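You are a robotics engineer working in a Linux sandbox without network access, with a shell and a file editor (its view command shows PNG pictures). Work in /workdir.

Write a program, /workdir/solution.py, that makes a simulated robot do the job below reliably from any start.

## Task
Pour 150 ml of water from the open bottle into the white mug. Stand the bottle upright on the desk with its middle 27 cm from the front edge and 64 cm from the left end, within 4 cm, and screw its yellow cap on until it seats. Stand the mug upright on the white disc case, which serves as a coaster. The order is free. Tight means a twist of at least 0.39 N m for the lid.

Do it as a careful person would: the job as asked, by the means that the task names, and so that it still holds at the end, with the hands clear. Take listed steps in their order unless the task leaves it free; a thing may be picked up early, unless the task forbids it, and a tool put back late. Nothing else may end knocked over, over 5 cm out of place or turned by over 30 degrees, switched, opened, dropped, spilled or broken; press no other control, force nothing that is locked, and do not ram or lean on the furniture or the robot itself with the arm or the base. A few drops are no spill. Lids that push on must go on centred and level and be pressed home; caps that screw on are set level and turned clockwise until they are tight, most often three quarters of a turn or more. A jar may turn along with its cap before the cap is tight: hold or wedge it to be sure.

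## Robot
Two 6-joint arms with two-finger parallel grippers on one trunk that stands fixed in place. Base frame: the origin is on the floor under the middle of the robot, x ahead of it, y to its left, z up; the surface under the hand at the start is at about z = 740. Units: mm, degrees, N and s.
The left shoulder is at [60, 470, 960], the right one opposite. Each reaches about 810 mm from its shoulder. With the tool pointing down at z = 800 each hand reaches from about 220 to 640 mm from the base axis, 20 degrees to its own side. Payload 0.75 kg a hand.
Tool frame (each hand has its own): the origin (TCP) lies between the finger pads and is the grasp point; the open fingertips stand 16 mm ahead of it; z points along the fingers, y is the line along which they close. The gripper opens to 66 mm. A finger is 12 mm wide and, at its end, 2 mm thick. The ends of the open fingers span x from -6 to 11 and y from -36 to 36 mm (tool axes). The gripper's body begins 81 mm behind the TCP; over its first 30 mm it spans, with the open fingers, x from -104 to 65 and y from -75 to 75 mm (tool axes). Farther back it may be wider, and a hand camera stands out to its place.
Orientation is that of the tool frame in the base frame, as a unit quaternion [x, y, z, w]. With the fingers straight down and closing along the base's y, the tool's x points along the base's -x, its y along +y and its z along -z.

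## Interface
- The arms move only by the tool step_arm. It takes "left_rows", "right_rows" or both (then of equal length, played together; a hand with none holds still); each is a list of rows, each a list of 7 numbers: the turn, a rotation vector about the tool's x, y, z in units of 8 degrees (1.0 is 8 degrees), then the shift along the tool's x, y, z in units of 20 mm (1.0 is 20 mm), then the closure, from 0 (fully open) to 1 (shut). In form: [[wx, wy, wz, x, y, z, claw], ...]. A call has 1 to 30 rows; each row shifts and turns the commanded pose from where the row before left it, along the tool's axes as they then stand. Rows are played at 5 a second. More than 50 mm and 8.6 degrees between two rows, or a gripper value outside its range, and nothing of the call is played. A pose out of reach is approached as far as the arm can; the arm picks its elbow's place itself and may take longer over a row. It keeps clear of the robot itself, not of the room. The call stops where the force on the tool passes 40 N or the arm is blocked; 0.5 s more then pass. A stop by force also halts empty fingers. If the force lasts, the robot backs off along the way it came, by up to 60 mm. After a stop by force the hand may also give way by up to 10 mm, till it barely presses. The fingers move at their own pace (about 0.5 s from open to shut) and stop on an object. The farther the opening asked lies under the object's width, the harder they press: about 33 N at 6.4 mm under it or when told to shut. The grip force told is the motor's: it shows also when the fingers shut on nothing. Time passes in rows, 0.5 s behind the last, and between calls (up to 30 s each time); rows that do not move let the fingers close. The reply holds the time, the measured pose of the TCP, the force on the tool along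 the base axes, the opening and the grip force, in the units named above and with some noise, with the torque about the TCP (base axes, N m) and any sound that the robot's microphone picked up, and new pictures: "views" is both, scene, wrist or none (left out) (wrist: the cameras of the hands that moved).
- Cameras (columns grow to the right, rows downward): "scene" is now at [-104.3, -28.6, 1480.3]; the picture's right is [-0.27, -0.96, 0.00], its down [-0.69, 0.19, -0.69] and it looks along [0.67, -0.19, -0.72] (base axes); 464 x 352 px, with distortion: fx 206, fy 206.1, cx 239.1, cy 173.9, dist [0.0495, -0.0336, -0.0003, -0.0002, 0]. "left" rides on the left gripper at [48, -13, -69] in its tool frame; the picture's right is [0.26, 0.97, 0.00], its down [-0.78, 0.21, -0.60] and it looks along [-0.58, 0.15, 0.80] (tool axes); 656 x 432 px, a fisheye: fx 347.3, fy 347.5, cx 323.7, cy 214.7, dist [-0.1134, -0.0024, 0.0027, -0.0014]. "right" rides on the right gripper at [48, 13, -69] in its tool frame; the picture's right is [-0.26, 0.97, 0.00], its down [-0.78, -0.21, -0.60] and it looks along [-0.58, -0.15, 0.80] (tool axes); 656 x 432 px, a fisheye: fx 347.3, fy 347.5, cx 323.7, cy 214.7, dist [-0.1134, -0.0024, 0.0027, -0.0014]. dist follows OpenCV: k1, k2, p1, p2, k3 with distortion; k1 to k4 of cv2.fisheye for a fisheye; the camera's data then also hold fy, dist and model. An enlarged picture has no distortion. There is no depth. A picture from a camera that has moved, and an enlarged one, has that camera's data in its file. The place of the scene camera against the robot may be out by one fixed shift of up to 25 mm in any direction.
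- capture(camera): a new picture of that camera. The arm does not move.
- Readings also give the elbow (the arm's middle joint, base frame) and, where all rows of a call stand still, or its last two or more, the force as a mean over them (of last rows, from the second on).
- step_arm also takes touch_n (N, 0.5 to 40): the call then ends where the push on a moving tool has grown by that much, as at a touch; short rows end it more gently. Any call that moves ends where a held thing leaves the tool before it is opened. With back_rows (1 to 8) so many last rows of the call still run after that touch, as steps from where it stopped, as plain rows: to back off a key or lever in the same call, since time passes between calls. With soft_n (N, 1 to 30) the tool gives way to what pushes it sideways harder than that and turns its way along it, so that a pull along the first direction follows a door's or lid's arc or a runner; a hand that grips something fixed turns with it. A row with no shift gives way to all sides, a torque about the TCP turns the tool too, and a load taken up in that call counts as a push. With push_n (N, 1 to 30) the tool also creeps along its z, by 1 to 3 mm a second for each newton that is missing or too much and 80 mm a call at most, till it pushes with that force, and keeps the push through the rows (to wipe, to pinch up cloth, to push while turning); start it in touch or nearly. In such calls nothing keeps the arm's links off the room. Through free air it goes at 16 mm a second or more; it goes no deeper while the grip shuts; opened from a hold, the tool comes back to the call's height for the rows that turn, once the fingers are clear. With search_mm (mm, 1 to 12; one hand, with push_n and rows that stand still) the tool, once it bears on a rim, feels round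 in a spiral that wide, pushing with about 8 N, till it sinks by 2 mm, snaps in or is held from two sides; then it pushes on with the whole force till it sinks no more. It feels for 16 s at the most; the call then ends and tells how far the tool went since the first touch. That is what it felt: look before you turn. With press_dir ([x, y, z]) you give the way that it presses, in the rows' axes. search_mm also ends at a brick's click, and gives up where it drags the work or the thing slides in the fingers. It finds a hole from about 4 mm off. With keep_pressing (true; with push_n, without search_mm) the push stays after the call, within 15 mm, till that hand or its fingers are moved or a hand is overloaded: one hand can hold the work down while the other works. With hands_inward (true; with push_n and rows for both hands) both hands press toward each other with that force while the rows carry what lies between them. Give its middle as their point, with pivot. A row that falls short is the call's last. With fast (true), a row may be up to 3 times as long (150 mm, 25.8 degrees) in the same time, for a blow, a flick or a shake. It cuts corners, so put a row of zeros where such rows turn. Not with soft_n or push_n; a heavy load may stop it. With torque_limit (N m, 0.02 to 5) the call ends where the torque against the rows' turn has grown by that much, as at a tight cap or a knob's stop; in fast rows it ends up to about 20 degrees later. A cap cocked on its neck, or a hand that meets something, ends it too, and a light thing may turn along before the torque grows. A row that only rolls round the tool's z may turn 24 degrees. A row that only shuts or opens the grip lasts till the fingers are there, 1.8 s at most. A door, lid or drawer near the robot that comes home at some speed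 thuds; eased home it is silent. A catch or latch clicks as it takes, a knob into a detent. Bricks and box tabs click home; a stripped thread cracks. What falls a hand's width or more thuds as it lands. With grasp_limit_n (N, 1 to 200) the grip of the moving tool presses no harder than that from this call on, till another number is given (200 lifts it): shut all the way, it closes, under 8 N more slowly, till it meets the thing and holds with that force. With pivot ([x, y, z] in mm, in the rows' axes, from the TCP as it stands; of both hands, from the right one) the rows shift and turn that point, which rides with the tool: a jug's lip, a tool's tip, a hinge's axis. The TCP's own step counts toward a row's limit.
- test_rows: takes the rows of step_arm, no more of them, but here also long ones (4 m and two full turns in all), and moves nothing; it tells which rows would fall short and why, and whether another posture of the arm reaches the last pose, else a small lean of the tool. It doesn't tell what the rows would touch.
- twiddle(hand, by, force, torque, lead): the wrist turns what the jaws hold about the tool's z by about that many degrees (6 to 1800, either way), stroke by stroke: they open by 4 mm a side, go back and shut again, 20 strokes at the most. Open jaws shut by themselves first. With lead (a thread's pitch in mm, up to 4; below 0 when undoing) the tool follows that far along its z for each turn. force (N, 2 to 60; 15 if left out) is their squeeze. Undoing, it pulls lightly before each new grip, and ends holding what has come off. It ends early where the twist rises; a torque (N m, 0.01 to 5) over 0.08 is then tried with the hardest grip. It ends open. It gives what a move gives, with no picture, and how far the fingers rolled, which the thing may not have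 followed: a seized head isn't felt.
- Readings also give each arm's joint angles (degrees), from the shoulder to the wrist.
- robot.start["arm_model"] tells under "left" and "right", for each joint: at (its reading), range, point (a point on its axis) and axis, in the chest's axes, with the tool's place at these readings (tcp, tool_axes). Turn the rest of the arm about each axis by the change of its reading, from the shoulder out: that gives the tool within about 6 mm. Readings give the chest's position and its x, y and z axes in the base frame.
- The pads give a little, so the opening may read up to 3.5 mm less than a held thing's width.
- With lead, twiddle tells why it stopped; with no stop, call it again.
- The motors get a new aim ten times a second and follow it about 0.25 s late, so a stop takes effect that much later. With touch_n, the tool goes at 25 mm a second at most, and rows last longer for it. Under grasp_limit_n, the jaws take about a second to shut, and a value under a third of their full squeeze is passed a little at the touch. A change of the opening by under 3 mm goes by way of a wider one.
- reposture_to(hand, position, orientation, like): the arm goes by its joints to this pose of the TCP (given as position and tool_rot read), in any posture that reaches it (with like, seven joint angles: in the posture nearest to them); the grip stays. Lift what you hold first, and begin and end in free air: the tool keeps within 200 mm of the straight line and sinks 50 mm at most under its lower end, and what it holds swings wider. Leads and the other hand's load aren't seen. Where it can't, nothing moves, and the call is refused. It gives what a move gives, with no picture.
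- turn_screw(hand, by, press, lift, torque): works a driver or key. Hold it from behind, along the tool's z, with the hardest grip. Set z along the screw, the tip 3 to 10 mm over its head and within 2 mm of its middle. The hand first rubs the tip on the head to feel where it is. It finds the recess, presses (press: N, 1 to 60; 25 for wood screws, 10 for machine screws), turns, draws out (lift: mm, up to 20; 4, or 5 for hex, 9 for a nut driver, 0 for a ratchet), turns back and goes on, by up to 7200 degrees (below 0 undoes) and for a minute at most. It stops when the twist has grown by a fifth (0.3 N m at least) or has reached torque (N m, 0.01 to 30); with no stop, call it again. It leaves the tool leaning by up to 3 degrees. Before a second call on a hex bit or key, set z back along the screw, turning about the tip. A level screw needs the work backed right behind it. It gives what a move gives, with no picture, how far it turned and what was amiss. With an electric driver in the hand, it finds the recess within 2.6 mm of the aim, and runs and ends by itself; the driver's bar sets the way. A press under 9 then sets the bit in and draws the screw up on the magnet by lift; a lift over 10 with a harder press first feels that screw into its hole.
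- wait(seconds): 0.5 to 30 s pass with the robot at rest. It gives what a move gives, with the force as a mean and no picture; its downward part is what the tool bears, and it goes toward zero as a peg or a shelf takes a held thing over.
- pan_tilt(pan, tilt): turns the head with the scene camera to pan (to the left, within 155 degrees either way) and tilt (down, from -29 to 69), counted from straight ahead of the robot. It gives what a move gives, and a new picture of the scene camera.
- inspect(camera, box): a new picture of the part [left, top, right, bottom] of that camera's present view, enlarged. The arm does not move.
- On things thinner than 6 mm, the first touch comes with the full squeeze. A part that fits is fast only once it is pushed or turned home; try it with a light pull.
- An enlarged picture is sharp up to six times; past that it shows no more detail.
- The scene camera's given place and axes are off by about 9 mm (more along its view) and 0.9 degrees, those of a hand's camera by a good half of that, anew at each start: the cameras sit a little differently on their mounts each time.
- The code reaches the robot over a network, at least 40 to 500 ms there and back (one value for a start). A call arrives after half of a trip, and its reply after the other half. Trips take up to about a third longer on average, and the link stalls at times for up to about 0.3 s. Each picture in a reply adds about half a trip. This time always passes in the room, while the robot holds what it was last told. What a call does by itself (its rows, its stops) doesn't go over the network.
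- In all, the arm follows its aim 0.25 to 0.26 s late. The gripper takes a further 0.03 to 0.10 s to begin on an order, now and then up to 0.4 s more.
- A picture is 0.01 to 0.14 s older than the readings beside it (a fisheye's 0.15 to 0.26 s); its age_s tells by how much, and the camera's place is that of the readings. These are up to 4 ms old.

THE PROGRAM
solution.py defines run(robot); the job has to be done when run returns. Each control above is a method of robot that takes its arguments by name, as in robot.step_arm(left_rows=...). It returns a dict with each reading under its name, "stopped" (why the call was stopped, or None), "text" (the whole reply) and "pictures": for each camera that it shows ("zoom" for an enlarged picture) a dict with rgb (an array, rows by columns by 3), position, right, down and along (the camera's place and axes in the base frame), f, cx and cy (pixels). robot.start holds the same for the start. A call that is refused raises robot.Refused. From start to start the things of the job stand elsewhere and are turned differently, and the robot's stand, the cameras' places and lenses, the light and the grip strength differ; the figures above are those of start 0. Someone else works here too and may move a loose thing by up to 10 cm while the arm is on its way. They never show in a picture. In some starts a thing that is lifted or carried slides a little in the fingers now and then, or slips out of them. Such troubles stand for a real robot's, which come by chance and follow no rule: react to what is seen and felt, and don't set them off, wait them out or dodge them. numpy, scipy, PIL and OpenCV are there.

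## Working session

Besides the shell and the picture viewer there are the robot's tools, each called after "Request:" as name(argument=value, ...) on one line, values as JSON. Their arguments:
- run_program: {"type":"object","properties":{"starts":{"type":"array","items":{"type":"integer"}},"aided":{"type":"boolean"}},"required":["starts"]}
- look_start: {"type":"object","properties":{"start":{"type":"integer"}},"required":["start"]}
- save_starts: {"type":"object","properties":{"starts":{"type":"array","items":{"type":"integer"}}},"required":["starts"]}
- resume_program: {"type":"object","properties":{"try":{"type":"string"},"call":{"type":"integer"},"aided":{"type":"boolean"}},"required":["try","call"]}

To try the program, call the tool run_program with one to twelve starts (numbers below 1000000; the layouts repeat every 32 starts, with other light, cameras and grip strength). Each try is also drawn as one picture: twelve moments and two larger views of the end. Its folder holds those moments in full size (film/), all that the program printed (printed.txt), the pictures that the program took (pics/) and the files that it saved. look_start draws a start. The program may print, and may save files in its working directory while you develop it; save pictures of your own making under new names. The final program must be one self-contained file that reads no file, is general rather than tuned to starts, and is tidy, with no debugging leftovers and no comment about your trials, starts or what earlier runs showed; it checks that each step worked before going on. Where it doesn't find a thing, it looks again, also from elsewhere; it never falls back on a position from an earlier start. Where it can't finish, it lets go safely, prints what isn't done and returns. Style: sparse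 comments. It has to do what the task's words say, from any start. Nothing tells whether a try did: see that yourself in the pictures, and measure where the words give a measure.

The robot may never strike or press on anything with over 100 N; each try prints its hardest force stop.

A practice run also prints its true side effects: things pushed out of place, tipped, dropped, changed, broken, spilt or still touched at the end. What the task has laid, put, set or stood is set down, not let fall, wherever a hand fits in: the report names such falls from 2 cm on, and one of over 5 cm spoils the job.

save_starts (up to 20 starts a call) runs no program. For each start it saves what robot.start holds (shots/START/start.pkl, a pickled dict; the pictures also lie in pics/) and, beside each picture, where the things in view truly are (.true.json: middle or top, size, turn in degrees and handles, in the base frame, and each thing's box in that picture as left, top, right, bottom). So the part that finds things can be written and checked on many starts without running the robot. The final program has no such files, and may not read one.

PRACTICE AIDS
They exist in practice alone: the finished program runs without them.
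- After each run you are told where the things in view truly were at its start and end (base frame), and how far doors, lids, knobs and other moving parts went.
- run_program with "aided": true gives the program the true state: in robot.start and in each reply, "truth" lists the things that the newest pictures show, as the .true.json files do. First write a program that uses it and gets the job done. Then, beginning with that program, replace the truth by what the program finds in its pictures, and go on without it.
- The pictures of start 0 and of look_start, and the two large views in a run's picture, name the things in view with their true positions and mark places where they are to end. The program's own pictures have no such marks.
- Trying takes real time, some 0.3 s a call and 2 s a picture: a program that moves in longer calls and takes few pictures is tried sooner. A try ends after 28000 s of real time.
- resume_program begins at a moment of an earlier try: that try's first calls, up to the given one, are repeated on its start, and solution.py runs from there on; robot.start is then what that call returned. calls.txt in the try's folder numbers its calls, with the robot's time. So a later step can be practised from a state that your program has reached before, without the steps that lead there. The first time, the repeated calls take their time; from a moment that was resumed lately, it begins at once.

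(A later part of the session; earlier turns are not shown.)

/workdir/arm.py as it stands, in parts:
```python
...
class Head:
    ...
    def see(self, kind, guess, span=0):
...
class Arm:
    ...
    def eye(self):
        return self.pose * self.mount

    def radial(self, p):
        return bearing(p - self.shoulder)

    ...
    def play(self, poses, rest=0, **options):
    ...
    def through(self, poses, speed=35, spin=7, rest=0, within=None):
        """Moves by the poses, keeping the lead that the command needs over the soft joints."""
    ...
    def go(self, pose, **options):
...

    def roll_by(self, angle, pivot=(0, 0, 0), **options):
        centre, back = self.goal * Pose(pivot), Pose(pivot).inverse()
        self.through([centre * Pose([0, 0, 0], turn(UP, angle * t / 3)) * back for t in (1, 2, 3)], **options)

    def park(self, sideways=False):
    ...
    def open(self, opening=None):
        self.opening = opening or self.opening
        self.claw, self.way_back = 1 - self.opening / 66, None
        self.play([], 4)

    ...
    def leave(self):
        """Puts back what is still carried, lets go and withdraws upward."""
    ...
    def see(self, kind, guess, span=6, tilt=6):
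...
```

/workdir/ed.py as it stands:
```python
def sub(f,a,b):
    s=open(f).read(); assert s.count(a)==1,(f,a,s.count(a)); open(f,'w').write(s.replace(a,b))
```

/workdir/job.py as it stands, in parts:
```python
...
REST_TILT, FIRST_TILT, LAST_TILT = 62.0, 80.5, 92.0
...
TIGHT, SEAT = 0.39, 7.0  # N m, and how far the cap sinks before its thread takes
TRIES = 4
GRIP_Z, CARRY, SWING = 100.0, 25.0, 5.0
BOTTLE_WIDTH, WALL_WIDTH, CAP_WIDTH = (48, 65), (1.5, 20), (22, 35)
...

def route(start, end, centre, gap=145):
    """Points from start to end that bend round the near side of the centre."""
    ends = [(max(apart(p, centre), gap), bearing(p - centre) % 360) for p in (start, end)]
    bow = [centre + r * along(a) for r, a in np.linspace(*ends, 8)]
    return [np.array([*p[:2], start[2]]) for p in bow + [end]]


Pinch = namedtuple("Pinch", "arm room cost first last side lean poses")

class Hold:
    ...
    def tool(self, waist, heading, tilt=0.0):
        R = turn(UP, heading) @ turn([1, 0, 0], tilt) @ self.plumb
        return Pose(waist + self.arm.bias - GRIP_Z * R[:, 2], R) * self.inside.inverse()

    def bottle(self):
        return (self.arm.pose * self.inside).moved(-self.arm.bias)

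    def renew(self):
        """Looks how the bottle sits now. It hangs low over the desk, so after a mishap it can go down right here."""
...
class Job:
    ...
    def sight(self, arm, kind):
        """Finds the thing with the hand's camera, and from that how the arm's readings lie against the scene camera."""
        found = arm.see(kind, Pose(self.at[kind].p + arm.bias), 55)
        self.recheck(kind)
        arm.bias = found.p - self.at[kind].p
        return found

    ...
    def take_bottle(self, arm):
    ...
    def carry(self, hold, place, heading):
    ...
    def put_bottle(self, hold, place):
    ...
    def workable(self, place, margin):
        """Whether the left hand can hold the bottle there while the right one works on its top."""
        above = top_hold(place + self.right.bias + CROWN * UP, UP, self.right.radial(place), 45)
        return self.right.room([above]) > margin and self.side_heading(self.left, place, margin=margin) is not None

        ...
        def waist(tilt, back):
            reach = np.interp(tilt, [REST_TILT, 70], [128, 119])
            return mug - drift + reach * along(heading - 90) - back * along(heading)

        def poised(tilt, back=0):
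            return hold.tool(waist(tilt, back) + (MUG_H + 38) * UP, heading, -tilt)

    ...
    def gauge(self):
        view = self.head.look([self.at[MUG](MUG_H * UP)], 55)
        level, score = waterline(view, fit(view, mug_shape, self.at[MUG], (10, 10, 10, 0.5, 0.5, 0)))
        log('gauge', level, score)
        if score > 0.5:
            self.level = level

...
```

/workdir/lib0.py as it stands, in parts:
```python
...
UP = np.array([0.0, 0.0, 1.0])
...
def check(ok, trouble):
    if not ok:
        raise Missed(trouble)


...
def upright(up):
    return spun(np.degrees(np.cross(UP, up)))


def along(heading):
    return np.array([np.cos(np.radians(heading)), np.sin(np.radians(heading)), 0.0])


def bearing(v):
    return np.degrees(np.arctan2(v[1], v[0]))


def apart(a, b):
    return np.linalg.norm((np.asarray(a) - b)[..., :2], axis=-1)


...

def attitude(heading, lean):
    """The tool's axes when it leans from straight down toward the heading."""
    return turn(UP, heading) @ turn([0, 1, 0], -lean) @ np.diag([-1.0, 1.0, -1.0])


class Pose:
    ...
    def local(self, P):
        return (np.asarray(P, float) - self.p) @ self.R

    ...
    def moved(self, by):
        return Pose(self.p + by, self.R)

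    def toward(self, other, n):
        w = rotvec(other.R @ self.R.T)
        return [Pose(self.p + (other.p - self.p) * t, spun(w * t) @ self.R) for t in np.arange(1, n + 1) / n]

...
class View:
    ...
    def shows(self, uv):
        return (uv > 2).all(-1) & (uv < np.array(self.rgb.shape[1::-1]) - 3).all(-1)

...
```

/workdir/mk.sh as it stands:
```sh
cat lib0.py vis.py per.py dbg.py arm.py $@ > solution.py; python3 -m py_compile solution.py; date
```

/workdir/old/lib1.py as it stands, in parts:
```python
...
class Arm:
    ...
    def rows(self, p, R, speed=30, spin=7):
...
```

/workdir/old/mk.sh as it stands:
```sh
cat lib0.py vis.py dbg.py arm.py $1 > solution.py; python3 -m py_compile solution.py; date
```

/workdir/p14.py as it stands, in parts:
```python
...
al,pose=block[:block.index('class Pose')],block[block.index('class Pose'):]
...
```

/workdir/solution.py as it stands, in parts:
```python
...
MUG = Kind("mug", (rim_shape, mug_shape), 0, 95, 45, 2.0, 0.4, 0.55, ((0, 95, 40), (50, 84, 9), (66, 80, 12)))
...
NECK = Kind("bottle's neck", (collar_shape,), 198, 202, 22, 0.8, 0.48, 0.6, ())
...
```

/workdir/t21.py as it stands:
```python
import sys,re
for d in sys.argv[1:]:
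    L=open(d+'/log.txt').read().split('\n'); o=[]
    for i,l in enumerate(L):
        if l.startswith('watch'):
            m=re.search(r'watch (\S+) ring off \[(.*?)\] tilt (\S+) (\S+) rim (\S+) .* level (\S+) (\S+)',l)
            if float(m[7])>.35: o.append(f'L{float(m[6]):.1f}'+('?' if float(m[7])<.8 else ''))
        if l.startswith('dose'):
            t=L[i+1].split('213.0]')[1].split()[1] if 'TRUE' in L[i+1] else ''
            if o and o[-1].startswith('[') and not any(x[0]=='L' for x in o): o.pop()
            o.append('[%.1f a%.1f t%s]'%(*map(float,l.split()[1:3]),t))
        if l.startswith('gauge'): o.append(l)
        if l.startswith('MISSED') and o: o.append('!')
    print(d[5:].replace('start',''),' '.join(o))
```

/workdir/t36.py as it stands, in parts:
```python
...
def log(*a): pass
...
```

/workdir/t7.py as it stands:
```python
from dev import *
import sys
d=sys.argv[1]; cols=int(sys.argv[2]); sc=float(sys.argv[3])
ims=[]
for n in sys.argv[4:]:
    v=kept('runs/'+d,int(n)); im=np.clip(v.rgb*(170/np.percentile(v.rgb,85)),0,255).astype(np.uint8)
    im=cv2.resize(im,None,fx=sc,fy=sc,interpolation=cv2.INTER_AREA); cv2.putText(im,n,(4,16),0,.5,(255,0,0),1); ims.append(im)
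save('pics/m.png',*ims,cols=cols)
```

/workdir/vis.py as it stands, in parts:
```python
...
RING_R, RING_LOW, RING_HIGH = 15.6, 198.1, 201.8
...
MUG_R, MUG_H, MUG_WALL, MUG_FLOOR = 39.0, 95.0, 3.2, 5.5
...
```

View /workdir/pics/m.png

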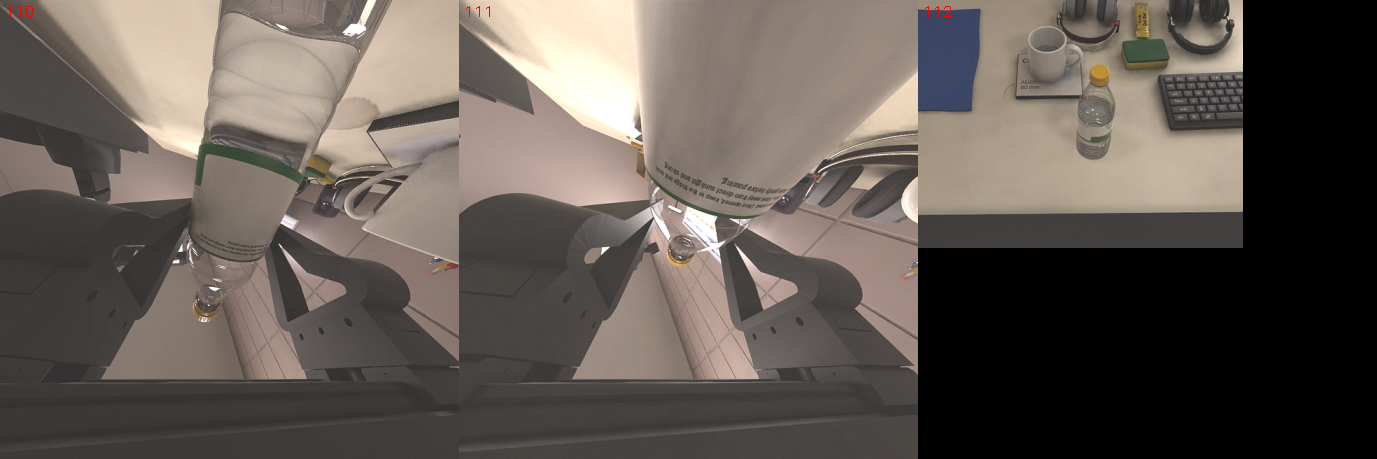

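```bash
cd /workdir && for s in 44 58 63; do python3 lg.py 033_start$s 'MISSED the right arm' 9 a 7 | cut -c1-170; echo ...; done; grep -n "" runs/034_start101/calls.txt | sed -n '330,400p' | awk '{printf "%s ", $0}' | cut -c1-2400
```

```text
 TRUE bottle [332, -55, 847] -99 1 [740, 954]
 TRUE lid [331, -55, 950] 24 1 [944, 957]
R339 [330 -54.7 965] err [-0.4 -0.3 -0.8] [0.7 -0.4 1.7] F [4 1 17] q [57 28 68 -0 83 111] w 30.3 
twist 262 0.61
 TRUE bottle [332, -55, 847] -99 1 [740, 954]
 TRUE lid [331, -55, 950] 21 1 [944, 957]
R341 [330 -54.7 965] err [-0.9 -1 -0.4] [0.5 -0.3 1.7] F [-7 -12 -4] q [57 28 68 -0 83 110] w 48.2 right hand out of reach, approached as far as the arm can: row 1 (row 1
MISSED the right arm stopped: right hand out of reach, approached as far as the arm can
 TRUE bottle [332, -54, 847] -99 0 [740, 953]
...
 TRUE bottle [329, -100, 847] 129 0 [740, 953]
 TRUE lid [329, -99, 950] 22 1 [944, 957]
R365 [331 -101 962] err [0.9 1.6 -3] [0.5 -0.5 2.3] F [11 13 15] q [54 22 80 -1 79 114] w 30.3 
twist 266 0.64
 TRUE bottle [329, -100, 847] 129 0 [740, 953]
 TRUE lid [329, -99, 950] 18 0 [944, 957]
R367 [331 -101 962] err [0.8 1.6 -2.8] [0.5 -0.5 2.7] F [-2 -2 -0] q [54 22 80 -1 79 114] w 48.4 right hand out of reach, approached as far as the arm can: row 1 (row 1: 
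MISSED the right arm stopped: right hand out of reach, approached as far as the arm can
 TRUE bottle [329, -100, 847] 129 0 [740, 953]
...
 TRUE bottle [330, -104, 847] 58 1 [740, 954]
 TRUE lid [328, -104, 950] 27 1 [943, 957]
R333 [329 -108 965] err [-0 -1.2 -2.8] [0 -0.1 2.2] F [7 7 14] q [54 20 82 -1 79 110] w 30.4 
twist 262 0.67
 TRUE bottle [330, -104, 847] 58 1 [740, 954]
 TRUE lid [328, -104, 950] 24 1 [943, 957]
R335 [329 -108 965] err [0.2 -1.4 -2.9] [-0 -0.2 2.6] F [4 4 4] q [54 20 82 -1 79 109] w 48.6 right hand out of reach, approached as far as the arm can: row 1 (row 1: the
MISSED the right arm stopped: right hand out of reach, approached as far as the arm can
 TRUE bottle [330, -104, 847] 59 1 [740, 954]
...
330:330 575.8 s reposture_to 331:331 575.9 s inspect 332:332 577.1 s inspect 333:333 578.5 s step_arm 334:334 581.7 s step_arm 335:335 581.8 s inspect 336:336 582.0 s inspect 337:337 585.3 s step_arm 338:338 585.4 s inspect 339:339 586.6 s inspect 340:340 588.5 s step_arm 341:341 589.7 s step_arm 342:342 589.8 s inspect 343:343 594.0 s step_arm 344:344 596.6 s step_arm 345:345 597.8 s step_arm 346:346 599.0 s step_arm 347:347 599.1 s inspect 348:348 602.4 s step_arm 349:349 603.6 s step_arm 350:350 604.8 s step_arm 351:351 607.0 s step_arm 352:352 608.6 s step_arm 353:353 608.7 s inspect 354:354 609.0 s inspect 355:355 612.6 s reposture_to 356:356 614.2 s step_arm 357:357 617.6 s step_arm 358:358 617.7 s inspect 359:359 617.9 s inspect 360:360 618.3 s inspect 361:361 618.5 s inspect 362:362 618.6 s inspect 363:363 620.3 s step_arm 364:364 620.4 s inspect 365:365 626.1 s reposture_to 366:366 627.5 s step_arm 367:367 630.1 s step_arm 368:368 630.2 s inspect 369:369 635.4 s step_arm 370:370 639.2 s step_arm 371:371 639.3 s inspect 372:372 642.1 s step_arm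 373:373 643.3 s step_arm 374:374 643.4 s inspect 375:375 646.2 s step_arm 376:376 646.3 s inspect 377:377 648.5 s step_arm 378:378 650.3 s step_arm 379:379 650.4 s inspect 380:380 652.5 s step_arm 381:381 653.7 s step_arm 382:382 654.9 s step_arm 383:383 658.5 s step_arm 384:384 659.7 s step_arm 385:385 662.5 s step_arm 386:386 663.7 s step_arm 387:387 663.8 s inspect 388:388 664.1 s inspect 389:389 666.8 s step_arm 390:390 668.0 s step_arm 391:391 669.2 s step_arm 392:392 669.3 s inspect 393:393 671.7 s step_arm 394:394 671.8 s inspect 395:395 673.7 s step_arm 396:396 674.9 s step_arm 397:397 676.1 s step_arm 398:398 676.2 s inspect 399:399 677.6 s step_arm 400:400 678.8 s step_arm 
```

```bash
cd /workdir && sed -n 60,100p job.py; sed -n 225,250p job.py; sed -n 352,428p job.py
```

```text
    def __init__(self, arm, bottle, heading):
        self.arm, self.heading = arm, heading
        self.plumb = turn(UP, -heading) @ upright(bottle.up) @ turn(UP, heading)
        self.inside = arm.pose.inverse() * Pose(bottle.p, turn(UP, heading) @ self.plumb)
        self.waist = self.inside(GRIP_Z * UP)

    def tool(self, waist, heading, tilt=0.0):
        R = turn(UP, heading) @ turn([1, 0, 0], tilt) @ self.plumb
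        return Pose(waist + self.arm.bias - GRIP_Z * R[:, 2], R) * self.inside.inverse()

    def bottle(self):
        return (self.arm.pose * self.inside).moved(-self.arm.bias)

    def renew(self):
        """Looks how the bottle sits now. It hangs low over the desk, so after a mishap it can go down right here."""
        self.arm.way_back = []
        self.arm.check_load()
        self.inside = self.arm.pose.inverse() * self.arm.see(BOTTLE, self.arm.pose * self.inside, 24)
        slid = np.linalg.norm(self.inside(GRIP_Z * UP) - self.waist)
        log('slid', slid, self.arm.width)
        check(slid < 13, "the bottle has slid in the fingers")


class Job:
    def __init__(self, robot):
        self.robot, self.head = robot, Head(robot)
        self.arms = self.left, self.right = Arm(robot, "left"), Arm(robot, "right")
        self.desk, self.goal = DESK_Z, None
        self.at = {}
        self.level, self.capped, self.tight = 0.0, False, False

    # Places are kept as the scene camera sees them; arm.bias carries them over to an arm.

    def settle(self, kind, found, eye):
        raised = stood(kind, found, eye, self.desk + CASE[2])
        if kind is MUG and COASTER in self.at and apart(raised.p, self.at[COASTER].p) < CASE[0] / 2:
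            return raised
        return stood(kind, found, eye, self.desk)

    def spot(self, kind, guess, span=0):
        return self.settle(kind, self.head.see(kind, guess, span), self.head.view.p)
        log_true(self.robot, 'bottle')
        return Hold(arm, Pose(held.p, bottle.R), heading)

    def carry(self, hold, place, heading):
        arm = hold.arm
        if arm.way_back is None:
            arm.lift(CARRY)
            hold.renew()
        start = np.array([*hold.bottle().p[:2], self.desk + GRIP_Z + CARRY])
        points = route(start, place, self.at[MUG].p)
        headings = np.linspace(hold.heading, heading, len(points))
        arm.through([hold.tool(p, h) for p, h in zip(points, headings)], speed=12, spin=4, rest=3)
        hold.heading = heading
        hold.renew()
        log_true(self.robot, 'bottle')

    def put_bottle(self, hold, place):
        heading = self.side_heading(hold.arm, place, slice(4, 5))
        check(heading is not None, f"the {hold.arm.side} hand can't put the bottle down there")
        self.carry(hold, place, heading)
        hold.arm.go(hold.tool(place + (GRIP_Z + 15) * UP, hold.heading), speed=5, within=5)
        hold.arm.set_down()
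        hold.arm.leave()
        log_true(self.robot, 'bottle')

    def free_place(self, near, cap_gap, suits):
    def station(self):
        return self.free_place(self.goal + [-70, 70, 0], 145, lambda place: self.workable(place, 10))

    def watch_pour(self, hold):
        """How far the bottle's ring is from where the arm has it, and the level in the mug, if it shows."""
        hold.arm.check_load()
        guess, mug = hold.bottle(), self.at[MUG]
        view = self.head.look([guess(LABEL_LOW * UP), guess(MOUTH * UP), mug(MUG_H * UP)], 45)
        bottle = best(view, bottle_shape, guess, grid((36, 1.5), (36, 1.5), (0, 1)), 1.5)
        bottle = fit(view, bottle_shape, bottle, (10, 10, 10, 4, 4, 0), (6, 4, 3, 2, 1.2, 0.8))
        ring = on_level(view.p, bottle(RING_LOW * UP), guess(RING_LOW * UP)[2])
        rim = fit(view, mug_shape, mug, (10, 10, 10, 0.5, 0.5, 0))
        level, score = waterline(view, rim)
        log('watch', bottle.score, 'ring off', ring - guess(RING_LOW * UP), 'tilt', float(np.degrees(np.arccos(guess.up[2]))), float(np.degrees(np.arccos(bottle.up[2]))), 'rim', rim.score, rim.p - mug.p, 'level', level, score)
        log_true(self.robot, 'bottle')
        check(rim.score > 0.3 and apart(rim(MUG_H * UP), mug(MUG_H * UP)) < 15, "the mug has been moved")
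        check(bottle.score > 0.15, "the bottle isn't seen over the mug")
        return ring - guess(RING_LOW * UP), level if score > 0.5 else None

    def pour(self):
        if self.level > LEVEL - 4:
            return
        self.seat_mug()
        self.find(CAP)
        station, arm, mug = self.station(), self.right, self.at[MUG].p
        # From the mug's right the arm has the shortest reach, and the hand leaves the view into the mug free.
        heading, drift = bearing(mug - self.head.view.p) + 18, np.zeros(3)

        def waist(tilt, back):
            reach = np.interp(tilt, [REST_TILT, 70], [128, 119])
            return mug - drift + reach * along(heading - 90) - back * along(heading)

        def poised(tilt, back=0):
            return hold.tool(waist(tilt, back) + (MUG_H + 38) * UP, heading, -tilt)

        hold = self.take_bottle(arm)
        self.carry(hold, waist(0, 100), heading)
        self.recheck(MUG)
        arm.way_back = [arm.goal]
        arm.through([poised(tilt, 100) for tilt in (0, 25, 45, REST_TILT)], speed=8, spin=3, within=6)
        arm.go(poised(REST_TILT), speed=8, within=5)
        # The level shows only while nothing flows, so the water goes in by doses, each at a steeper tilt.
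        tilt, way_back = None, arm.way_back
        for _ in range(20):
            arm.way_back = way_back
            seen, level = self.watch_pour(hold)
            check(level or not self.level, "the water's level no longer shows")
            rose, self.level = (level or 0) - self.level, level or 0
            if self.level > LEVEL - 2 or tilt and tilt > LAST_TILT:
                break
            if apart(seen, drift) > 4:
                drift = seen
                arm.go(poised(REST_TILT), speed=4, within=5)
                continue
            step = max((LEVEL - 1.5 - level) / RISE, 0.5 * (rose < 0.5)) if level else 1.5
            tilt = tilt + step if tilt else FIRST_TILT
            arm.through([poised(70), poised(77)], spin=2)
            arm.go(poised(tilt), spin=0.5, rest=15)
            log('dose', tilt, float(np.degrees(np.arccos(hold.bottle().up[2]))))
            log_true(self.robot, 'bottle')
            arm.go(poised(70), spin=3, rest=4)
            arm.go(poised(REST_TILT), spin=3, rest=4)
        arm.go(poised(REST_TILT, 100), speed=8, within=6)
        arm.through([poised(tilt, 100) for tilt in (45, 25, 0)], speed=8, spin=3)
        hold.renew()
        self.put_bottle(hold, station)
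        self.gauge()
        check(self.level > LEVEL - 4, "there is too little water in the mug")

    def gauge(self):
        view = self.head.look([self.at[MUG](MUG_H * UP)], 55)
        level, score = waterline(view, fit(view, mug_shape, self.at[MUG], (10, 10, 10, 0.5, 0.5, 0)))
        log('gauge', level, score)
        if score > 0.5:
            self.level = level

    def take_top(self, kind, thing, heights, span):
```

```bash
cd /workdir && sed -n '228,331p' runs/034_start101/calls.txt | awk '{printf "%s:%s%s ", $1,$2,substr($4,1,1)}'; echo; echo; sed -n '300,400p' runs/034_start100/calls.txt | awk '{printf "%s:%s%s ", $1,$2,substr($4,1,1)}'; ls runs/034_start100/film runs/034_start101/film; grep -h "out of reach" runs/033_start44/log.txt | head -1
```

```text
228:386.5s 229:388.2r 230:388.3i 231:389.6i 232:393.2r 233:394.8s 234:398.0s 235:398.1i 236:398.2i 237:401.5s 238:401.6i 239:402.8i 240:404.9s 241:406.1s 242:406.1i 243:410.4s 244:411.6s 245:414.2s 246:414.3i 247:417.6s 248:419.6s 249:421.2s 250:421.3i 251:421.6i 252:425.2r 253:426.6s 254:430.0s 255:430.1i 256:431.8s 257:431.9i 258:437.5r 259:438.9s 260:441.7s 261:441.8i 262:447.1s 263:450.9s 264:451.0i 265:453.7s 266:453.8i 267:456.6s 268:457.8s 269:457.9i 270:460.0s 271:461.2s 272:463.0s 273:463.1i 274:465.3s 275:466.5s 276:470.1s 277:471.3s 278:473.9s 279:478.3s 280:484.1s 281:485.3s 282:490.3s 283:491.9s 284:495.7s 285:499.3s 286:502.0r 287:503.6s 288:507.4s 289:510.0s 290:512.1r 291:512.2i 292:513.4i 293:514.2i 294:514.4i 295:515.0i 296:518.8r 297:520.4s 298:523.4s 299:523.5i 300:523.7i 301:527.0s 302:527.1i 303:528.3i 304:530.2s 305:531.4s 306:531.5i 307:535.9s 308:538.5s 309:538.6i 310:542.0s 311:543.2s 312:545.2s 313:546.8s 314:546.9i 315:547.2i 316:549.4s 317:550.6s 318:551.8s 319:553.0s 320:553.0i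 321:556.4s 322:556.5i 323:558.2s 324:559.4s 325:560.6s 326:565.6s 327:567.2s 328:571.0s 329:573.6s 330:575.8r 331:575.9i 

300:500.7s 301:501.8s 302:501.9i 303:504.6s 304:505.8s 305:505.8i 306:507.9s 307:509.7s 308:509.7i 309:511.8s 310:513.0s 311:514.1s 312:517.7s 313:518.8s 314:522.0s 315:522.0i 316:522.2i 317:524.4s 318:525.6s 319:526.8s 320:526.8i 321:529.1s 322:530.3s 323:530.3i 324:532.2s 325:532.2i 326:533.5s 327:534.7s 328:535.8s 329:537.0s 330:538.2s 331:539.3s 332:540.5s 333:541.6s 334:542.8s 335:543.9s 336:545.1s 337:546.2s 338:547.4s 339:548.6s 340:549.7s 341:551.5s 342:553.2s 343:555.0s 344:556.8s 345:558.5s 346:560.3s 347:562.0s 348:563.8s 349:564.9s 350:566.1s 351:567.2s 352:568.4s 353:569.6s 354:570.7s 355:571.9s 356:573.1s 357:574.6s 358:578.8s 359:579.5s 360:581.9r 361:583.9s 362:585.0s 363:586.2s 364:587.3s 365:588.5s 366:589.6s 367:589.7i 368:591.2s 369:596.2s 370:597.8s 371:601.5s 372:603.9s 373:606.1r 374:606.2i 375:607.4i 376:608.2i 377:608.4i 378:609.6i 379:610.5i 380:614.1r 381:615.6s 382:618.0s 383:618.0i 384:618.1i 385:621.4s 386:621.5i 387:622.6i 388:624.5s 389:625.6s 390:625.6i 391:629.9s 392:632.6s 393:633.8s 394:634.9s 395:635.0i 396:638.3s 397:639.5s 398:642.0s 399:643.6s 400:643.6i runs/034_start100/film:
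00_0s.png
01_25s.png
02_54s.png
03_77s.png
04_116s.png
05_166s.png
06_238s.png
07_335s.png
08_470s.png
09_553s.png
10_649s.png
11_720s.png

runs/034_start101/film:
00_0s.png
01_26s.png
02_53s.png
03_77s.png
04_117s.png
05_167s.png
06_238s.png
07_337s.png
08_478s.png
09_558s.png
10_654s.png
11_758s.png
right #341 t 566.4 goal [330.1 -54.7 964.6] err [-0.9 -1.  -0.4] [ 0.5 -0.3  1.7] F [ -7. -12.  -4.] q [ 57.  28.  68.  -0.  83. 110.] w 48.2 right hand out of reach, approached as far as the arm can: row 1 (row 1: the arm can't take that pose from this posture; short by 0.0 mm and 3.0 degrees)
```

```bash
cd /workdir && mkdir -p old/v034 && cp lib0.py vis.py per.py arm.py job.py old/v034/ && cat > p15.py <<'E'
from ed import sub
sub('lib0.py','''def attitude(heading''','''def crossing(eye, through, other_eye, other_through):
    """The point of the first line of sight that is nearest to the second."""
    share = np.linalg.lstsq(np.c_[through - eye, other_eye - other_through], other_eye - eye, rcond=None)[0][0]
    return eye + share * (through - eye)


def attitude(heading''')
sub('job.py','TRIES = 4','TRIES = 8')
sub('job.py','''def route(start, end, centre, gap=145):
    """Points from start to end that bend round the near side of the centre."""
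    ends = [(max(apart(p, centre), gap), bearing(p - centre) % 360) for p in (start, end)]
    bow = [centre + r * along(a) for r, a in np.linspace(*ends, 8)]
    return [np.array([*p[:2], start[2]]) for p in bow + [end]]
''','''def route(start, end, centre, gap=145):
    """Stages from start to end that bend round the near side of the centre."""
    ends = [(max(apart(p, centre), gap), bearing(p - centre) % 360) for p in (start, end)]
    bow = np.array([start, *(centre + r * along(a) for r, a in np.linspace(*ends, 12)), end])
    length = np.r_[0, np.cumsum(apart(bow[1:], bow[:-1]))]
    marks = np.linspace(0, length[-1], int(length[-1] / STAGE) + 2)[1:]
    return [np.array([np.interp(m, length, bow[:, 0]), np.interp(m, length, bow[:, 1]), start[2]]) for m in marks]
''')
sub('job.py','GRIP_Z, CARRY, SWING = 100.0, 25.0, 5.0','GRIP_Z, CARRY, STAGE, SWING = 100.0, 25.0, 22.0, 5.0')
sub('job.py','''        self.waist = self.inside(GRIP_Z * UP)
''','''        self.waist, self.width = self.inside(GRIP_Z * UP), arm.width
''')
sub('job.py','''        slid = np.linalg.norm(self.inside(GRIP_Z * UP) - self.waist)
''','''        slid, self.width = np.linalg.norm(self.inside(GRIP_Z * UP) - self.waist), self.arm.width
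''')
sub('job.py','''        headings = np.linspace(hold.heading, heading, len(points))
        arm.through([hold.tool(p, h) for p, h in zip(points, headings)], speed=12, spin=4, rest=3)
        hold.heading = heading
        hold.renew()
''','''        for point, hold.heading in zip(points, np.linspace(hold.heading, heading, len(points) + 1)[1:]):
            arm.way_back = []
            arm.go(hold.tool(point, hold.heading), speed=8, spin=3)
            if point is points[-1] or abs(arm.width - hold.width) > 0.9:
                hold.renew()
''')
sub('job.py','''self.right.radial(place), 45)
''','''self.right.radial(place), 60)
''')
sub('job.py','''self.goal + [-70, 70, 0], 145,''','''self.goal + [-70, 70, 0], 140,''')
sub('job.py','''    def watch_pour(self, hold):
        """How far the bottle's ring is from where the arm has it, and the level in the mug, if it shows."""
''','''    def overlook(self, heading):
        """Posts the left hand's camera beside the mug; gives the frame that carries places round the rim over to it."""
        arm, R, rim = self.left, attitude(heading, 45), self.at[MUG](MUG_H * UP)
        arm.park()
        arm.open(66)
        arm.go(Pose(rim + arm.bias + 35 * UP - 200 * R[:, 2], R), speed=25, rest=8)
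        mug = arm.see(MUG, self.sight(arm, MUG))
        return Pose(mug(MUG_H * UP), upright(mug.up)) * Pose(-rim)

    def watch_pour(self, hold, beside):
        """How far the bottle's ring is from where the arm has it, and the level in the mug, if it shows."""
''')
sub('job.py','''        check(bottle.score > 0.15, "the bottle isn't seen over the mug")
''','''        check(bottle.score > 0.15, "the bottle isn't seen over the mug")
        neck = self.left.see(NECK, beside * bottle.moved(ring - bottle(RING_LOW * UP)), 24, 2)
        log('beside', beside.local(neck(RING_LOW * UP)) - ring, crossing(view.p, ring, beside.local(self.left.eye.p), beside.local(neck(RING_LOW * UP))) - ring, 'guess z', guess(RING_LOW * UP)[2] - self.desk)
        ring = crossing(view.p, ring, *beside.local([self.left.eye.p, neck(RING_LOW * UP)]))
        log('ring', ring - mug(MUG_H * UP))
''')
sub('job.py','''        hold = self.take_bottle(arm)
        self.carry(hold, waist(0, 100), heading)
''','''        beside = self.overlook(heading - 90)
        hold = self.take_bottle(arm)
        self.carry(hold, waist(0, 100), heading)
''')
sub('job.py','self.watch_pour(hold)','self.watch_pour(hold, beside)')
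sub('job.py','''            if apart(seen, drift) > 4:
                drift = seen
                arm.go(poised(REST_TILT), speed=4, within=5)
                continue
''','''            off, drift = np.linalg.norm(seen - drift), seen
            if off > 7:
                arm.go(poised(REST_TILT), speed=4, rest=3)
                continue
''')
sub('job.py','''            arm.through([poised(70), poised(77)], spin=2)
''','''            arm.through([poised(70), poised(73)], spin=2, rest=2)
            arm.catch_up(7)
            arm.go(poised(77), spin=1.5)
''')
sub('job.py','''        self.put_bottle(hold, station)
        self.gauge()
''','''        self.put_bottle(hold, station)
        self.left.leave()
        self.gauge()
''')
sub('arm.py','''    def roll_by(self''','''    def catch_up(self, within):
        """Like trim, in one slow move that leaves the tool's turn as it is."""
        d = np.clip(self.goal.p - self.pose.p, -25, 25)
        if np.linalg.norm(d) > within:
            self.play(self.aim.toward(self.aim.moved(0.85 * d), 5), 2)

    def roll_by(self''')
E
python3 p15.py && sh mk.sh job.py; cat t36.py | head -50
```

```text
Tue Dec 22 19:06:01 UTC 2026
import sys,time,pickle,json
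exec(''.join(open(f).read() for f in ('lib0.py','vis.py','per.py','dbg.py','arm.py','job.py')))
from multiprocessing import Pool
def log(*a): pass
class R: pass
def case(i):
    rng=np.random.default_rng(i); s=i%32
    r=R(); r.start=pickle.load(open(f'shots/{s}/start.pkl','rb'))
    T={}
    for c in ['scene','left','right']:
        for t in json.load(open(f'shots/{s}/pics/000_{c}.true.json'))['things']: T[t['name']]=t
    j=Job(r); C=np.array(T['sealed white disc case']['centre'])-5*UP; off=C-[540,0,740]
    for a in j.arms: a.bias=np.r_[rng.normal(0,8,2),0]
    m=T['mug']; z=lambda p: np.array([p[0],p[1],740.])
    j.at={COASTER:Pose(C),MUG:Pose(z(m['centre']-19*along(m['yaw'])),turn(UP,m['yaw'])),BOTTLE:Pose(z(T['water bottle']['centre'])),CAP:Pose(off+[310,-200,740])}
    j.goal=off+[390,-120,740]
    kind=[MUG,BOTTLE,MUG,BOTTLE,CAP][(i//32)%5]; rad={MUG:45,BOTTLE:35,CAP:18,COASTER:70}
    for _ in range(200):
        p=j.at[kind].p+rng.uniform(40,100)*along(rng.uniform(0,360))
        if all(apart(p,j.at[k].p)>rad[k]+rad[kind]+8 for k in j.at if k is not kind) and not (p[1]-off[1]<-230+rad[kind] and p[0]-off[0]>397-rad[kind]) and apart(p,off+[588,-210,0])>55+rad[kind] and p[0]>170+rad[kind]+20: break
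    j.at[kind]=Pose(p,j.at[kind].R)
    o=f'{i} L{s} {kind.name} {p[:2].round()} mug {j.at[MUG].p[:2].round()} bot {j.at[BOTTLE].p[:2].round()} '
    try:
        return chain(j,o)
    except Missed as e: return o+'FAIL '+str(e)
def chain(j,o):
    C=j.at[COASTER].p
    p=j.plan_pinch(j.pinches(),j.at[BOTTLE].p)
    if not p:
        ways=j.pinches()[:40]
        check(ways,'no pinch at all')
        pl=j.free_place(j.goal,85,lambda q: j.plan_pinch(ways,q,10))
        check(j.side_heading(j.right,j.at[BOTTLE].p) is not None,'no way to bottle (clear) left: %s'%j.side_heading(j.left,j.at[BOTTLE].p))
        j.at[BOTTLE]=Pose(pl); p=j.plan_pinch(j.pinches(),pl,-3); check(p,'no pinch after'); o+=f'clear {(pl-j.goal)[:2]}'
    j.at[MUG]=Pose(C+10*UP,turn(UP,p.last-p.first)@j.at[MUG].R)
    st=j.station()
    check(j.side_heading(j.right,j.at[BOTTLE].p) is not None,'no way to bottle (pour) left: %s'%j.side_heading(j.left,j.at[BOTTLE].p))
    return 'ok' if p.room>3 and len(sys.argv)==2 else o+f' {p.arm.side} room {p.room:.0f} lean {p.lean} st {(st-j.goal)[:2]}'
if __name__=='__main__':
    with Pool(os.cpu_count()) as P: out=P.map(case,range(int(sys.argv[1])) if len(sys.argv)==2 else map(int,sys.argv[1:]))
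    print(sum(o=='ok' for o in out),len(out)); print('\n'.join(o for o in out if o!='ok'))
```

```bash
cd /workdir && python3 - <<'E'
from ed import sub
sub('job.py','''        for point, hold.heading in zip(points, np.linspace(hold.heading, heading, len(points) + 1)[1:]):
            arm.way_back = []
''','''        for point, turned in zip(points, np.linspace(hold.heading, heading, len(points) + 1)[1:]):
            arm.way_back, hold.heading = [], turned
''')
E
sh mk.sh job.py; nproc; time python3 t36.py 0 1 5 6 9 10 33 37 38 41 | cut -c1-170
```

```text
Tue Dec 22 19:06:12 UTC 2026
2
0 10
0 L0 mug [407. -11.] mug [407. -11.] bot [ 433. -159.]  left room 9 lean 30 st [-70.  70.]
1 L1 mug [399.  34.] mug [399.  34.] bot [455. -94.] clear [  0. -40.] right room 11 lean 30 st [-70.  70.]
5 L5 mug [341. 182.] mug [341. 182.] bot [408.  -1.] clear [0. 0.] left room 16 lean 22 st [-100.   60.]
6 L6 mug [357. 188.] mug [357. 188.] bot [394.  19.] clear [0. 0.] left room 17 lean 22 st [-70.  60.]
9 L9 mug [373.  49.] mug [373.  49.] bot [389. -94.] clear [0. 0.] right room 9 lean 22 st [-70.  70.]
10 L10 mug [443. 218.] mug [443. 218.] bot [404.  18.]  left room 20 lean 22 st [-90.  60.]
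33 L1 bottle [ 373. -117.] mug [451.   7.] bot [ 373. -117.]  right room 7 lean 55 st [-70.  70.]
37 L5 bottle [352.  17.] mug [373. 153.] bot [352.  17.] clear [0. 0.] left room 17 lean 30 st [-90.  60.]
38 L6 bottle [304.  21.] mug [396. 117.] bot [304.  21.]  left room 12 lean 22 st [-110.   60.]
41 L9 bottle [336. -20.] mug [411.  33.] bot [336. -20.] clear [0. 0.] right room 8 lean 22 st [-70.  70.]
real	0m15.244s
user	0m24.070s
sys	0m0.233s
```

Request:
run_program(starts=[101,100,106,108,65,67], aided=true)

```text
start 101: the program ran to its end; ended at 568 s after 413 calls; force stops 0; side effects: none; picture: runs/036_start101/film.png
truly, at the start (base frame, mm): water bottle middle [408.0, -1.0, 846.0], turned 90.0 degrees; mug middle [375.0, 134.0, 787.0], turned -85.0 degrees; left desk end top [465.0, -55.0, 740.0], turned -90.0 degrees; sealed white disc case middle [540.0, 50.0, 745.0], turned -90.0 degrees; lid middle [310.0, -150.0, 746.0], turned -90.0 degrees; sponge middle [588.0, -160.0, 756.0]
truly, at the end (base frame, mm): water bottle middle [393.0, -89.0, 846.0], turned 129.0 degrees; mug middle [550.0, 41.0, 798.0], turned 13.0 degrees; left desk end top [465.0, -55.0, 740.0], turned -90.0 degrees; sealed white disc case middle [538.0, 51.0, 745.0], turned -90.0 degrees; microfibre cloth middle [601.0, 379.0, 743.0], its own corners [[424.0, 537.0, 743.0], [445.0, 214.0, 744.0], [768.0, 228.0, 743.0], [747.0, 550.0, 745.0]], 100% lying open; keyboard middle [465.0, -400.0, 753.0], turned -88.0 degrees; lid middle [393.0, -89.0, 950.0], turned 65.0 degrees
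truly, parts that move: monitor turns from 0 (shut) to -8 (open) degrees: 0 at the start, 0 to 0 on the way, 0 at the end; first amplifier level knob turns from 0 (shut) to 270 (open) degrees: 25 at the start, 25 to 25 on the way, 25 at the end
Done, with about 144 ml in the mug.

start 100: the program ran to its end; ended at 568 s after 435 calls; force stops 0; side effects: none; picture: runs/036_start100/film.png
truly, at the start (base frame, mm): water bottle middle [391.0, -63.0, 846.0], turned 32.0 degrees; mug middle [376.0, 63.0, 787.0], turned -109.0 degrees; left desk end top [465.0, -105.0, 740.0], turned -90.0 degrees; sealed white disc case middle [540.0, 0.0, 745.0], turned -90.0 degrees; lid middle [310.0, -200.0, 746.0], turned -90.0 degrees; sponge middle [588.0, -210.0, 756.0]; keyboard middle [465.0, -450.0, 753.0], turned -88.0 degrees
truly, at the end (base frame, mm): water bottle middle [394.0, -136.0, 846.0], turned 6.0 degrees; mug middle [540.0, -14.0, 798.0], turned -105.0 degrees; left desk end top [465.0, -105.0, 740.0], turned -90.0 degrees; sealed white disc case middle [539.0, 6.0, 745.0], turned -90.0 degrees; microfibre cloth middle [601.0, 329.0, 743.0], its own corners [[424.0, 487.0, 743.0], [445.0, 164.0, 744.0], [767.0, 178.0, 743.0], [747.0, 500.0, 745.0]], 100% lying open; keyboard middle [465.0, -450.0, 753.0], turned -88.0 degrees; lid middle [394.0, -136.0, 950.0], turned 23.0 degrees
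truly, parts that move: monitor turns from 0 (shut) to -8 (open) degrees: 0 at the start, 0 to 0 on the way, 0 at the end; first amplifier level knob turns from 0 (shut) to 270 (open) degrees: 25 at the start, 25 to 25 on the way, 25 at the end
seat_mug: the left hand's camera lost sight of the mug
Done, with about 144 ml in the mug.

start 106: the program ran to its end; ended at 628 s after 470 calls; force stops 0; side effects: none; picture: runs/036_start106/film.png
truly, at the start (base frame, mm): water bottle middle [404.0, 18.0, 846.0], turned 87.0 degrees; mug middle [398.0, 146.0, 787.0], turned -82.0 degrees; left desk end top [465.0, -55.0, 740.0], turned -90.0 degrees; sealed white disc case middle [540.0, 50.0, 745.0], turned -90.0 degrees; lid middle [310.0, -150.0, 746.0], turned -90.0 degrees
truly, at the end (base frame, mm): water bottle middle [404.0, -69.0, 846.0], turned 102.0 degrees; mug middle [544.0, 31.0, 798.0], turned -105.0 degrees; left desk end top [465.0, -55.0, 740.0], turned -90.0 degrees; sealed white disc case middle [542.0, 49.0, 745.0], turned -90.0 degrees; microfibre cloth middle [601.0, 379.0, 743.0], its own corners [[424.0, 537.0, 743.0], [445.0, 214.0, 744.0], [767.0, 228.0, 743.0], [747.0, 550.0, 745.0]], 100% lying open; keyboard middle [465.0, -400.0, 753.0], turned -88.0 degrees; lid middle [404.0, -69.0, 950.0], turned 60.0 degrees
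truly, parts that move: monitor turns from 0 (shut) to -8 (open) degrees: 0 at the start, 0 to 0 on the way, 0 at the end
seat_mug: the bottle has slid in the fingers
Done, with about 148 ml in the mug.

start 108: the program ran to its end; ended at 748 s after 484 calls; force stops 0; side effects: none; picture: runs/036_start108/film.png
truly, at the start (base frame, mm): water bottle middle [404.0, -54.0, 846.0], turned -55.0 degrees; mug middle [381.0, 71.0, 787.0], turned -67.0 degrees; left desk end top [465.0, -105.0, 740.0], turned -90.0 degrees; sealed white disc case middle [540.0, 0.0, 745.0], turned -90.0 degrees; lid middle [310.0, -200.0, 746.0], turned -90.0 degrees
truly, at the end (base frame, mm): water bottle middle [384.0, -134.0, 846.0], turned -128.0 degrees; mug middle [555.0, -4.0, 798.0], turned 31.0 degrees; left desk end top [465.0, -105.0, 740.0], turned -90.0 degrees; sealed white disc case middle [538.0, -2.0, 745.0], turned -90.0 degrees; microfibre cloth middle [601.0, 329.0, 743.0], its own corners [[424.0, 487.0, 743.0], [445.0, 164.0, 744.0], [767.0, 178.0, 743.0], [747.0, 500.0, 745.0]], 100% lying open; keyboard middle [465.0, -450.0, 753.0], turned -88.0 degrees; lid middle [384.0, -134.0, 950.0], turned 50.0 degrees
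truly, parts that move: monitor turns from 0 (shut) to -8 (open) degrees: 0 at the start, 0 to 0 on the way, 0 at the end
pour: the bottle has slid in the fingers
Done, with about 148 ml in the mug.

start 65: the program ran to its end; ended at 546 s after 406 calls; force stops 0; side effects: none; picture: runs/036_start65/film.png
truly, at the start (base frame, mm): water bottle middle [455.0, -94.0, 846.0], turned -3.0 degrees; mug middle [452.0, 26.0, 787.0], turned 88.0 degrees; left desk end top [515.0, -155.0, 740.0], turned -90.0 degrees; sealed white disc case middle [590.0, -50.0, 745.0], turned -90.0 degrees; lid middle [360.0, -250.0, 746.0], turned -90.0 degrees
truly, at the end (base frame, mm): water bottle middle [443.0, -175.0, 846.0], turned -44.0 degrees; mug middle [603.0, -31.0, 798.0], turned 83.0 degrees; left desk end top [515.0, -155.0, 740.0], turned -90.0 degrees; sealed white disc case middle [592.0, -50.0, 745.0], turned -90.0 degrees; lid middle [443.0, -175.0, 950.0], turned 34.0 degrees; microfibre cloth middle [651.0, 279.0, 743.0], its own corners [[474.0, 437.0, 743.0], [495.0, 114.0, 744.0], [817.0, 128.0, 743.0], [797.0, 450.0, 745.0]], 100% lying open; keyboard middle [515.0, -500.0, 753.0], turned -88.0 degrees
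Done, with about 146 ml in the mug.

start 67: the program ran to its end; ended at 549 s after 359 calls; force stops 0; side effects: none; picture: runs/036_start67/film.png
truly, at the start (base frame, mm): water bottle middle [548.0, -182.0, 846.0], turned 15.0 degrees; mug middle [444.0, 21.0, 787.0], turned 166.0 degrees; left desk end top [515.0, -155.0, 740.0], turned -90.0 degrees; sealed white disc case middle [590.0, -50.0, 745.0], turned -90.0 degrees; lid middle [360.0, -250.0, 746.0], turned -90.0 degrees
truly, at the end (base frame, mm): water bottle middle [450.0, -184.0, 846.0], turned 48.0 degrees; mug middle [583.0, -48.0, 798.0], turned 172.0 degrees; left desk end top [515.0, -155.0, 740.0], turned -90.0 degrees; sealed white disc case middle [591.0, -49.0, 745.0], turned -90.0 degrees; lid middle [450.0, -184.0, 950.0], turned 28.0 degrees; microfibre cloth middle [651.0, 279.0, 743.0], its own corners [[474.0, 437.0, 743.0], [495.0, 114.0, 744.0], [817.0, 128.0, 743.0], [797.0, 450.0, 745.0]], 100% lying open; keyboard middle [515.0, -500.0, 753.0], turned -88.0 degrees
Done, with about 154 ml in the mug.
```

```bash
cd /workdir; cat > t41.py <<'E'
# pour with the second camera: ring over the rim, as triangulated and truly
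import sys,re,numpy as np
N=lambda s:[float(x) for x in re.findall(r'-?\d+\.?\d*',s)]
for d in sys.argv[1:]:
    L=open(d+'/log.txt').read().split('\n'); rows=[]; H=[]; S=[]; sc=[]; V=[]
    for i,l in enumerate(L):
        if l.startswith('watch'): t=N(L[i+1]) if 'TRUE' in L[i+1] else None
        if l.startswith('  view'): v=l.split()[1]
        if l.startswith('beside'): b=N(l); sc.append(N(L[i-1].split('in tool')[0])[-1]); V.append(v)
        if l.startswith('ring '):
            r=N(l); rows.append([*b[:6],*r,r[2]-(t[2]+91.6*np.cos(np.radians(t[7]))-845) if t else 0])
        if l.startswith('dose') and 'TRUE' in L[i+1]: H.append(N(L[i+1])[2]-845)
    if rows:
        R=np.array(rows); f=lambda a:' '.join('%.0f'%x for x in a)
        print(d[5:].replace('start',''),'n',len(R),'score %.2f-%.2f'%(min(sc),max(sc)),'| miss',f(np.linalg.norm(R[:,:3]-R[:,3:6],axis=1)),'| dz',f(R[:,5]),'| z err',f(R[:,9]),'| last ring',f(R[-1,6:9]),'| H',f(H),'v',V[0],V[-1])
E
python3 t41.py runs/036*; python3 t21.py runs/036*; python3 lg.py 036_start101 '===== pour' 14 m
```

```text
036_100 n 8 score 0.59-0.79 | miss 1 3 16 7 19 10 11 6 | dz -5 -6 -5 -5 -5 -5 -5 -5 | z err -1 -3 -0 -1 -0 -1 -1 -1 | last ring 14 -36 67 | H 37 38 42 42 45 45 v 77 91
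036_101 n 8 score 0.60-0.77 | miss 15 14 18 17 18 16 15 15 | dz -11 -11 -10 -9 -8 -9 -8 -9 | z err -2 -2 -1 -1 -1 -2 -2 -2 | last ring 17 -34 56 | H 39 38 37 37 38 38 v 66 80
036_106 n 9 score 0.59-0.71 | miss 4 6 5 4 3 4 5 4 5 | dz 6 6 6 6 6 5 4 4 4 | z err 1 -0 1 0 1 1 1 0 -0 | last ring 16 -36 71 | H 45 46 47 48 49 49 v 86 102
036_108 n 8 score 0.52-0.67 | miss 7 10 17 11 8 10 10 10 | dz -6 -5 -5 -5 -6 -6 -6 -6 | z err -3 -3 -1 -3 -1 -3 -3 -3 | last ring 13 -37 60 | H 44 43 44 46 47 45 v 66 80
036_65 n 6 score 0.67-0.70 | miss 4 3 8 4 2 2 | dz 8 8 8 8 8 8 | z err -0 0 1 0 1 0 | last ring 11 -35 69 | H 41 40 47 49 v 70 80
036_67 n 7 score 0.62-0.79 | miss 5 14 16 18 17 16 15 | dz 3 2 2 2 2 2 2 | z err -2 -1 -2 -2 -3 -3 -2 | last ring 9 -37 67 | H 41 41 43 44 46 v 56 68
036_100 [85.0 a86.0 t83] L25.7? [86.7 a87.5 t84] L34.2 [87.5 a88.7 t85] L41.4 gauge 41.24 1.0
036_101 [85.0 a85.7 t83] L32.0? [86.0 a86.9 t85] L39.4? [86.2 a87.0 t85] L41.5? gauge 41.38 1.0
036_106 [83.5 a82.3 t83] L25.6? [85.0 a83.6 t84] L34.6 [85.7 a84.5 t85] L40.2 [85.9 a84.4 t85] L42.2 gauge 42.36 1.0
036_108 [83.5 a84.0 t82] L26.0? [85.0 a85.5 t84] L35.2 [85.7 a86.2 t85] L39.0? [85.9 a86.6 t85] L42.2? !
036_65 [83.5 a85.8 t84] L36.8 [84.0 a86.5 t85] L41.6 gauge 41.8 1.0
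036_67 [85.0 a86.8 t85] L40.5 [85.1 a86.9 t85] L43.6 gauge 43.69 1.0
===== pour
 spot bottle [391 -97.3 743] 0.57 v47
 spot mug [538 20 754] 0.87 v48
 spot cap [323 -168 730] 0.84 v50
place [292 -21.4 744] [-100 70 0]
L128 [400 470 1100] err [4.5 -0.6 -9.9] [0 1.6 0.1] F [11 -2 4] q [0 -2 86 0 97 0] w 66.2 
L129 [473 161 1032] err [-3.8 2.3 -8.8] [0.6 0.9 0.4] F [-12 7 -2] q [26 10 94 41 49 -64] w 66.2 
 cands 55 [67 66.1 66.1 67 24.9 21.6 22.1 27 17.1 19.7 21.8 18.9]
 see mug [530 28.6 766] [1 3.6] 0.67 in tool [10 16.7 216] v51
 spot mug [537 19.8 755] 0.9 v52
 cands 6 [68.6]
 see mug [529 29.8 767] [1.2 3.3] 0.69 in tool [10.6 16.4 215] v53
R133 [516 -406 1060] err [0.7 0.2 -9.6] [-0 1.4 -0.1] F [2 -0 -1] q [8 -3 137 0 -42 -0] w 65.8 
R134 [361 -170 1048] err [-0.5 -1.1 -3.7] [-0.5 0.6 -0.5] F [-11 -4 2] q [21 3 132 -69 -69 42] w 65.8 
```

```bash
cd /workdir && grep -h "^watch" runs/036_start101/log.txt runs/036_start108/log.txt | awk '{print $2, $(NF-1), $NF}' | tr '\n' ';'; python3 t7.py 036_start101 3 0.9 53 66 80 65 77 79
```

```text
0.3 58.29 0.07;0.3 37.72 0.07;0.28 37.94 0.06;0.29 57.79 0.12;0.32 24.29 0.27;0.27 32.05 0.66;0.31 39.38 0.71;0.3 41.49 0.67;0.25 33.34 0.11;0.28 36.79 0.06;0.31 65.56 0.09;0.28 70.64 0.13;0.32 26.02 0.37;0.3 35.25 0.99;0.35 39.01 0.61;0.33 42.17 0.54;
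```

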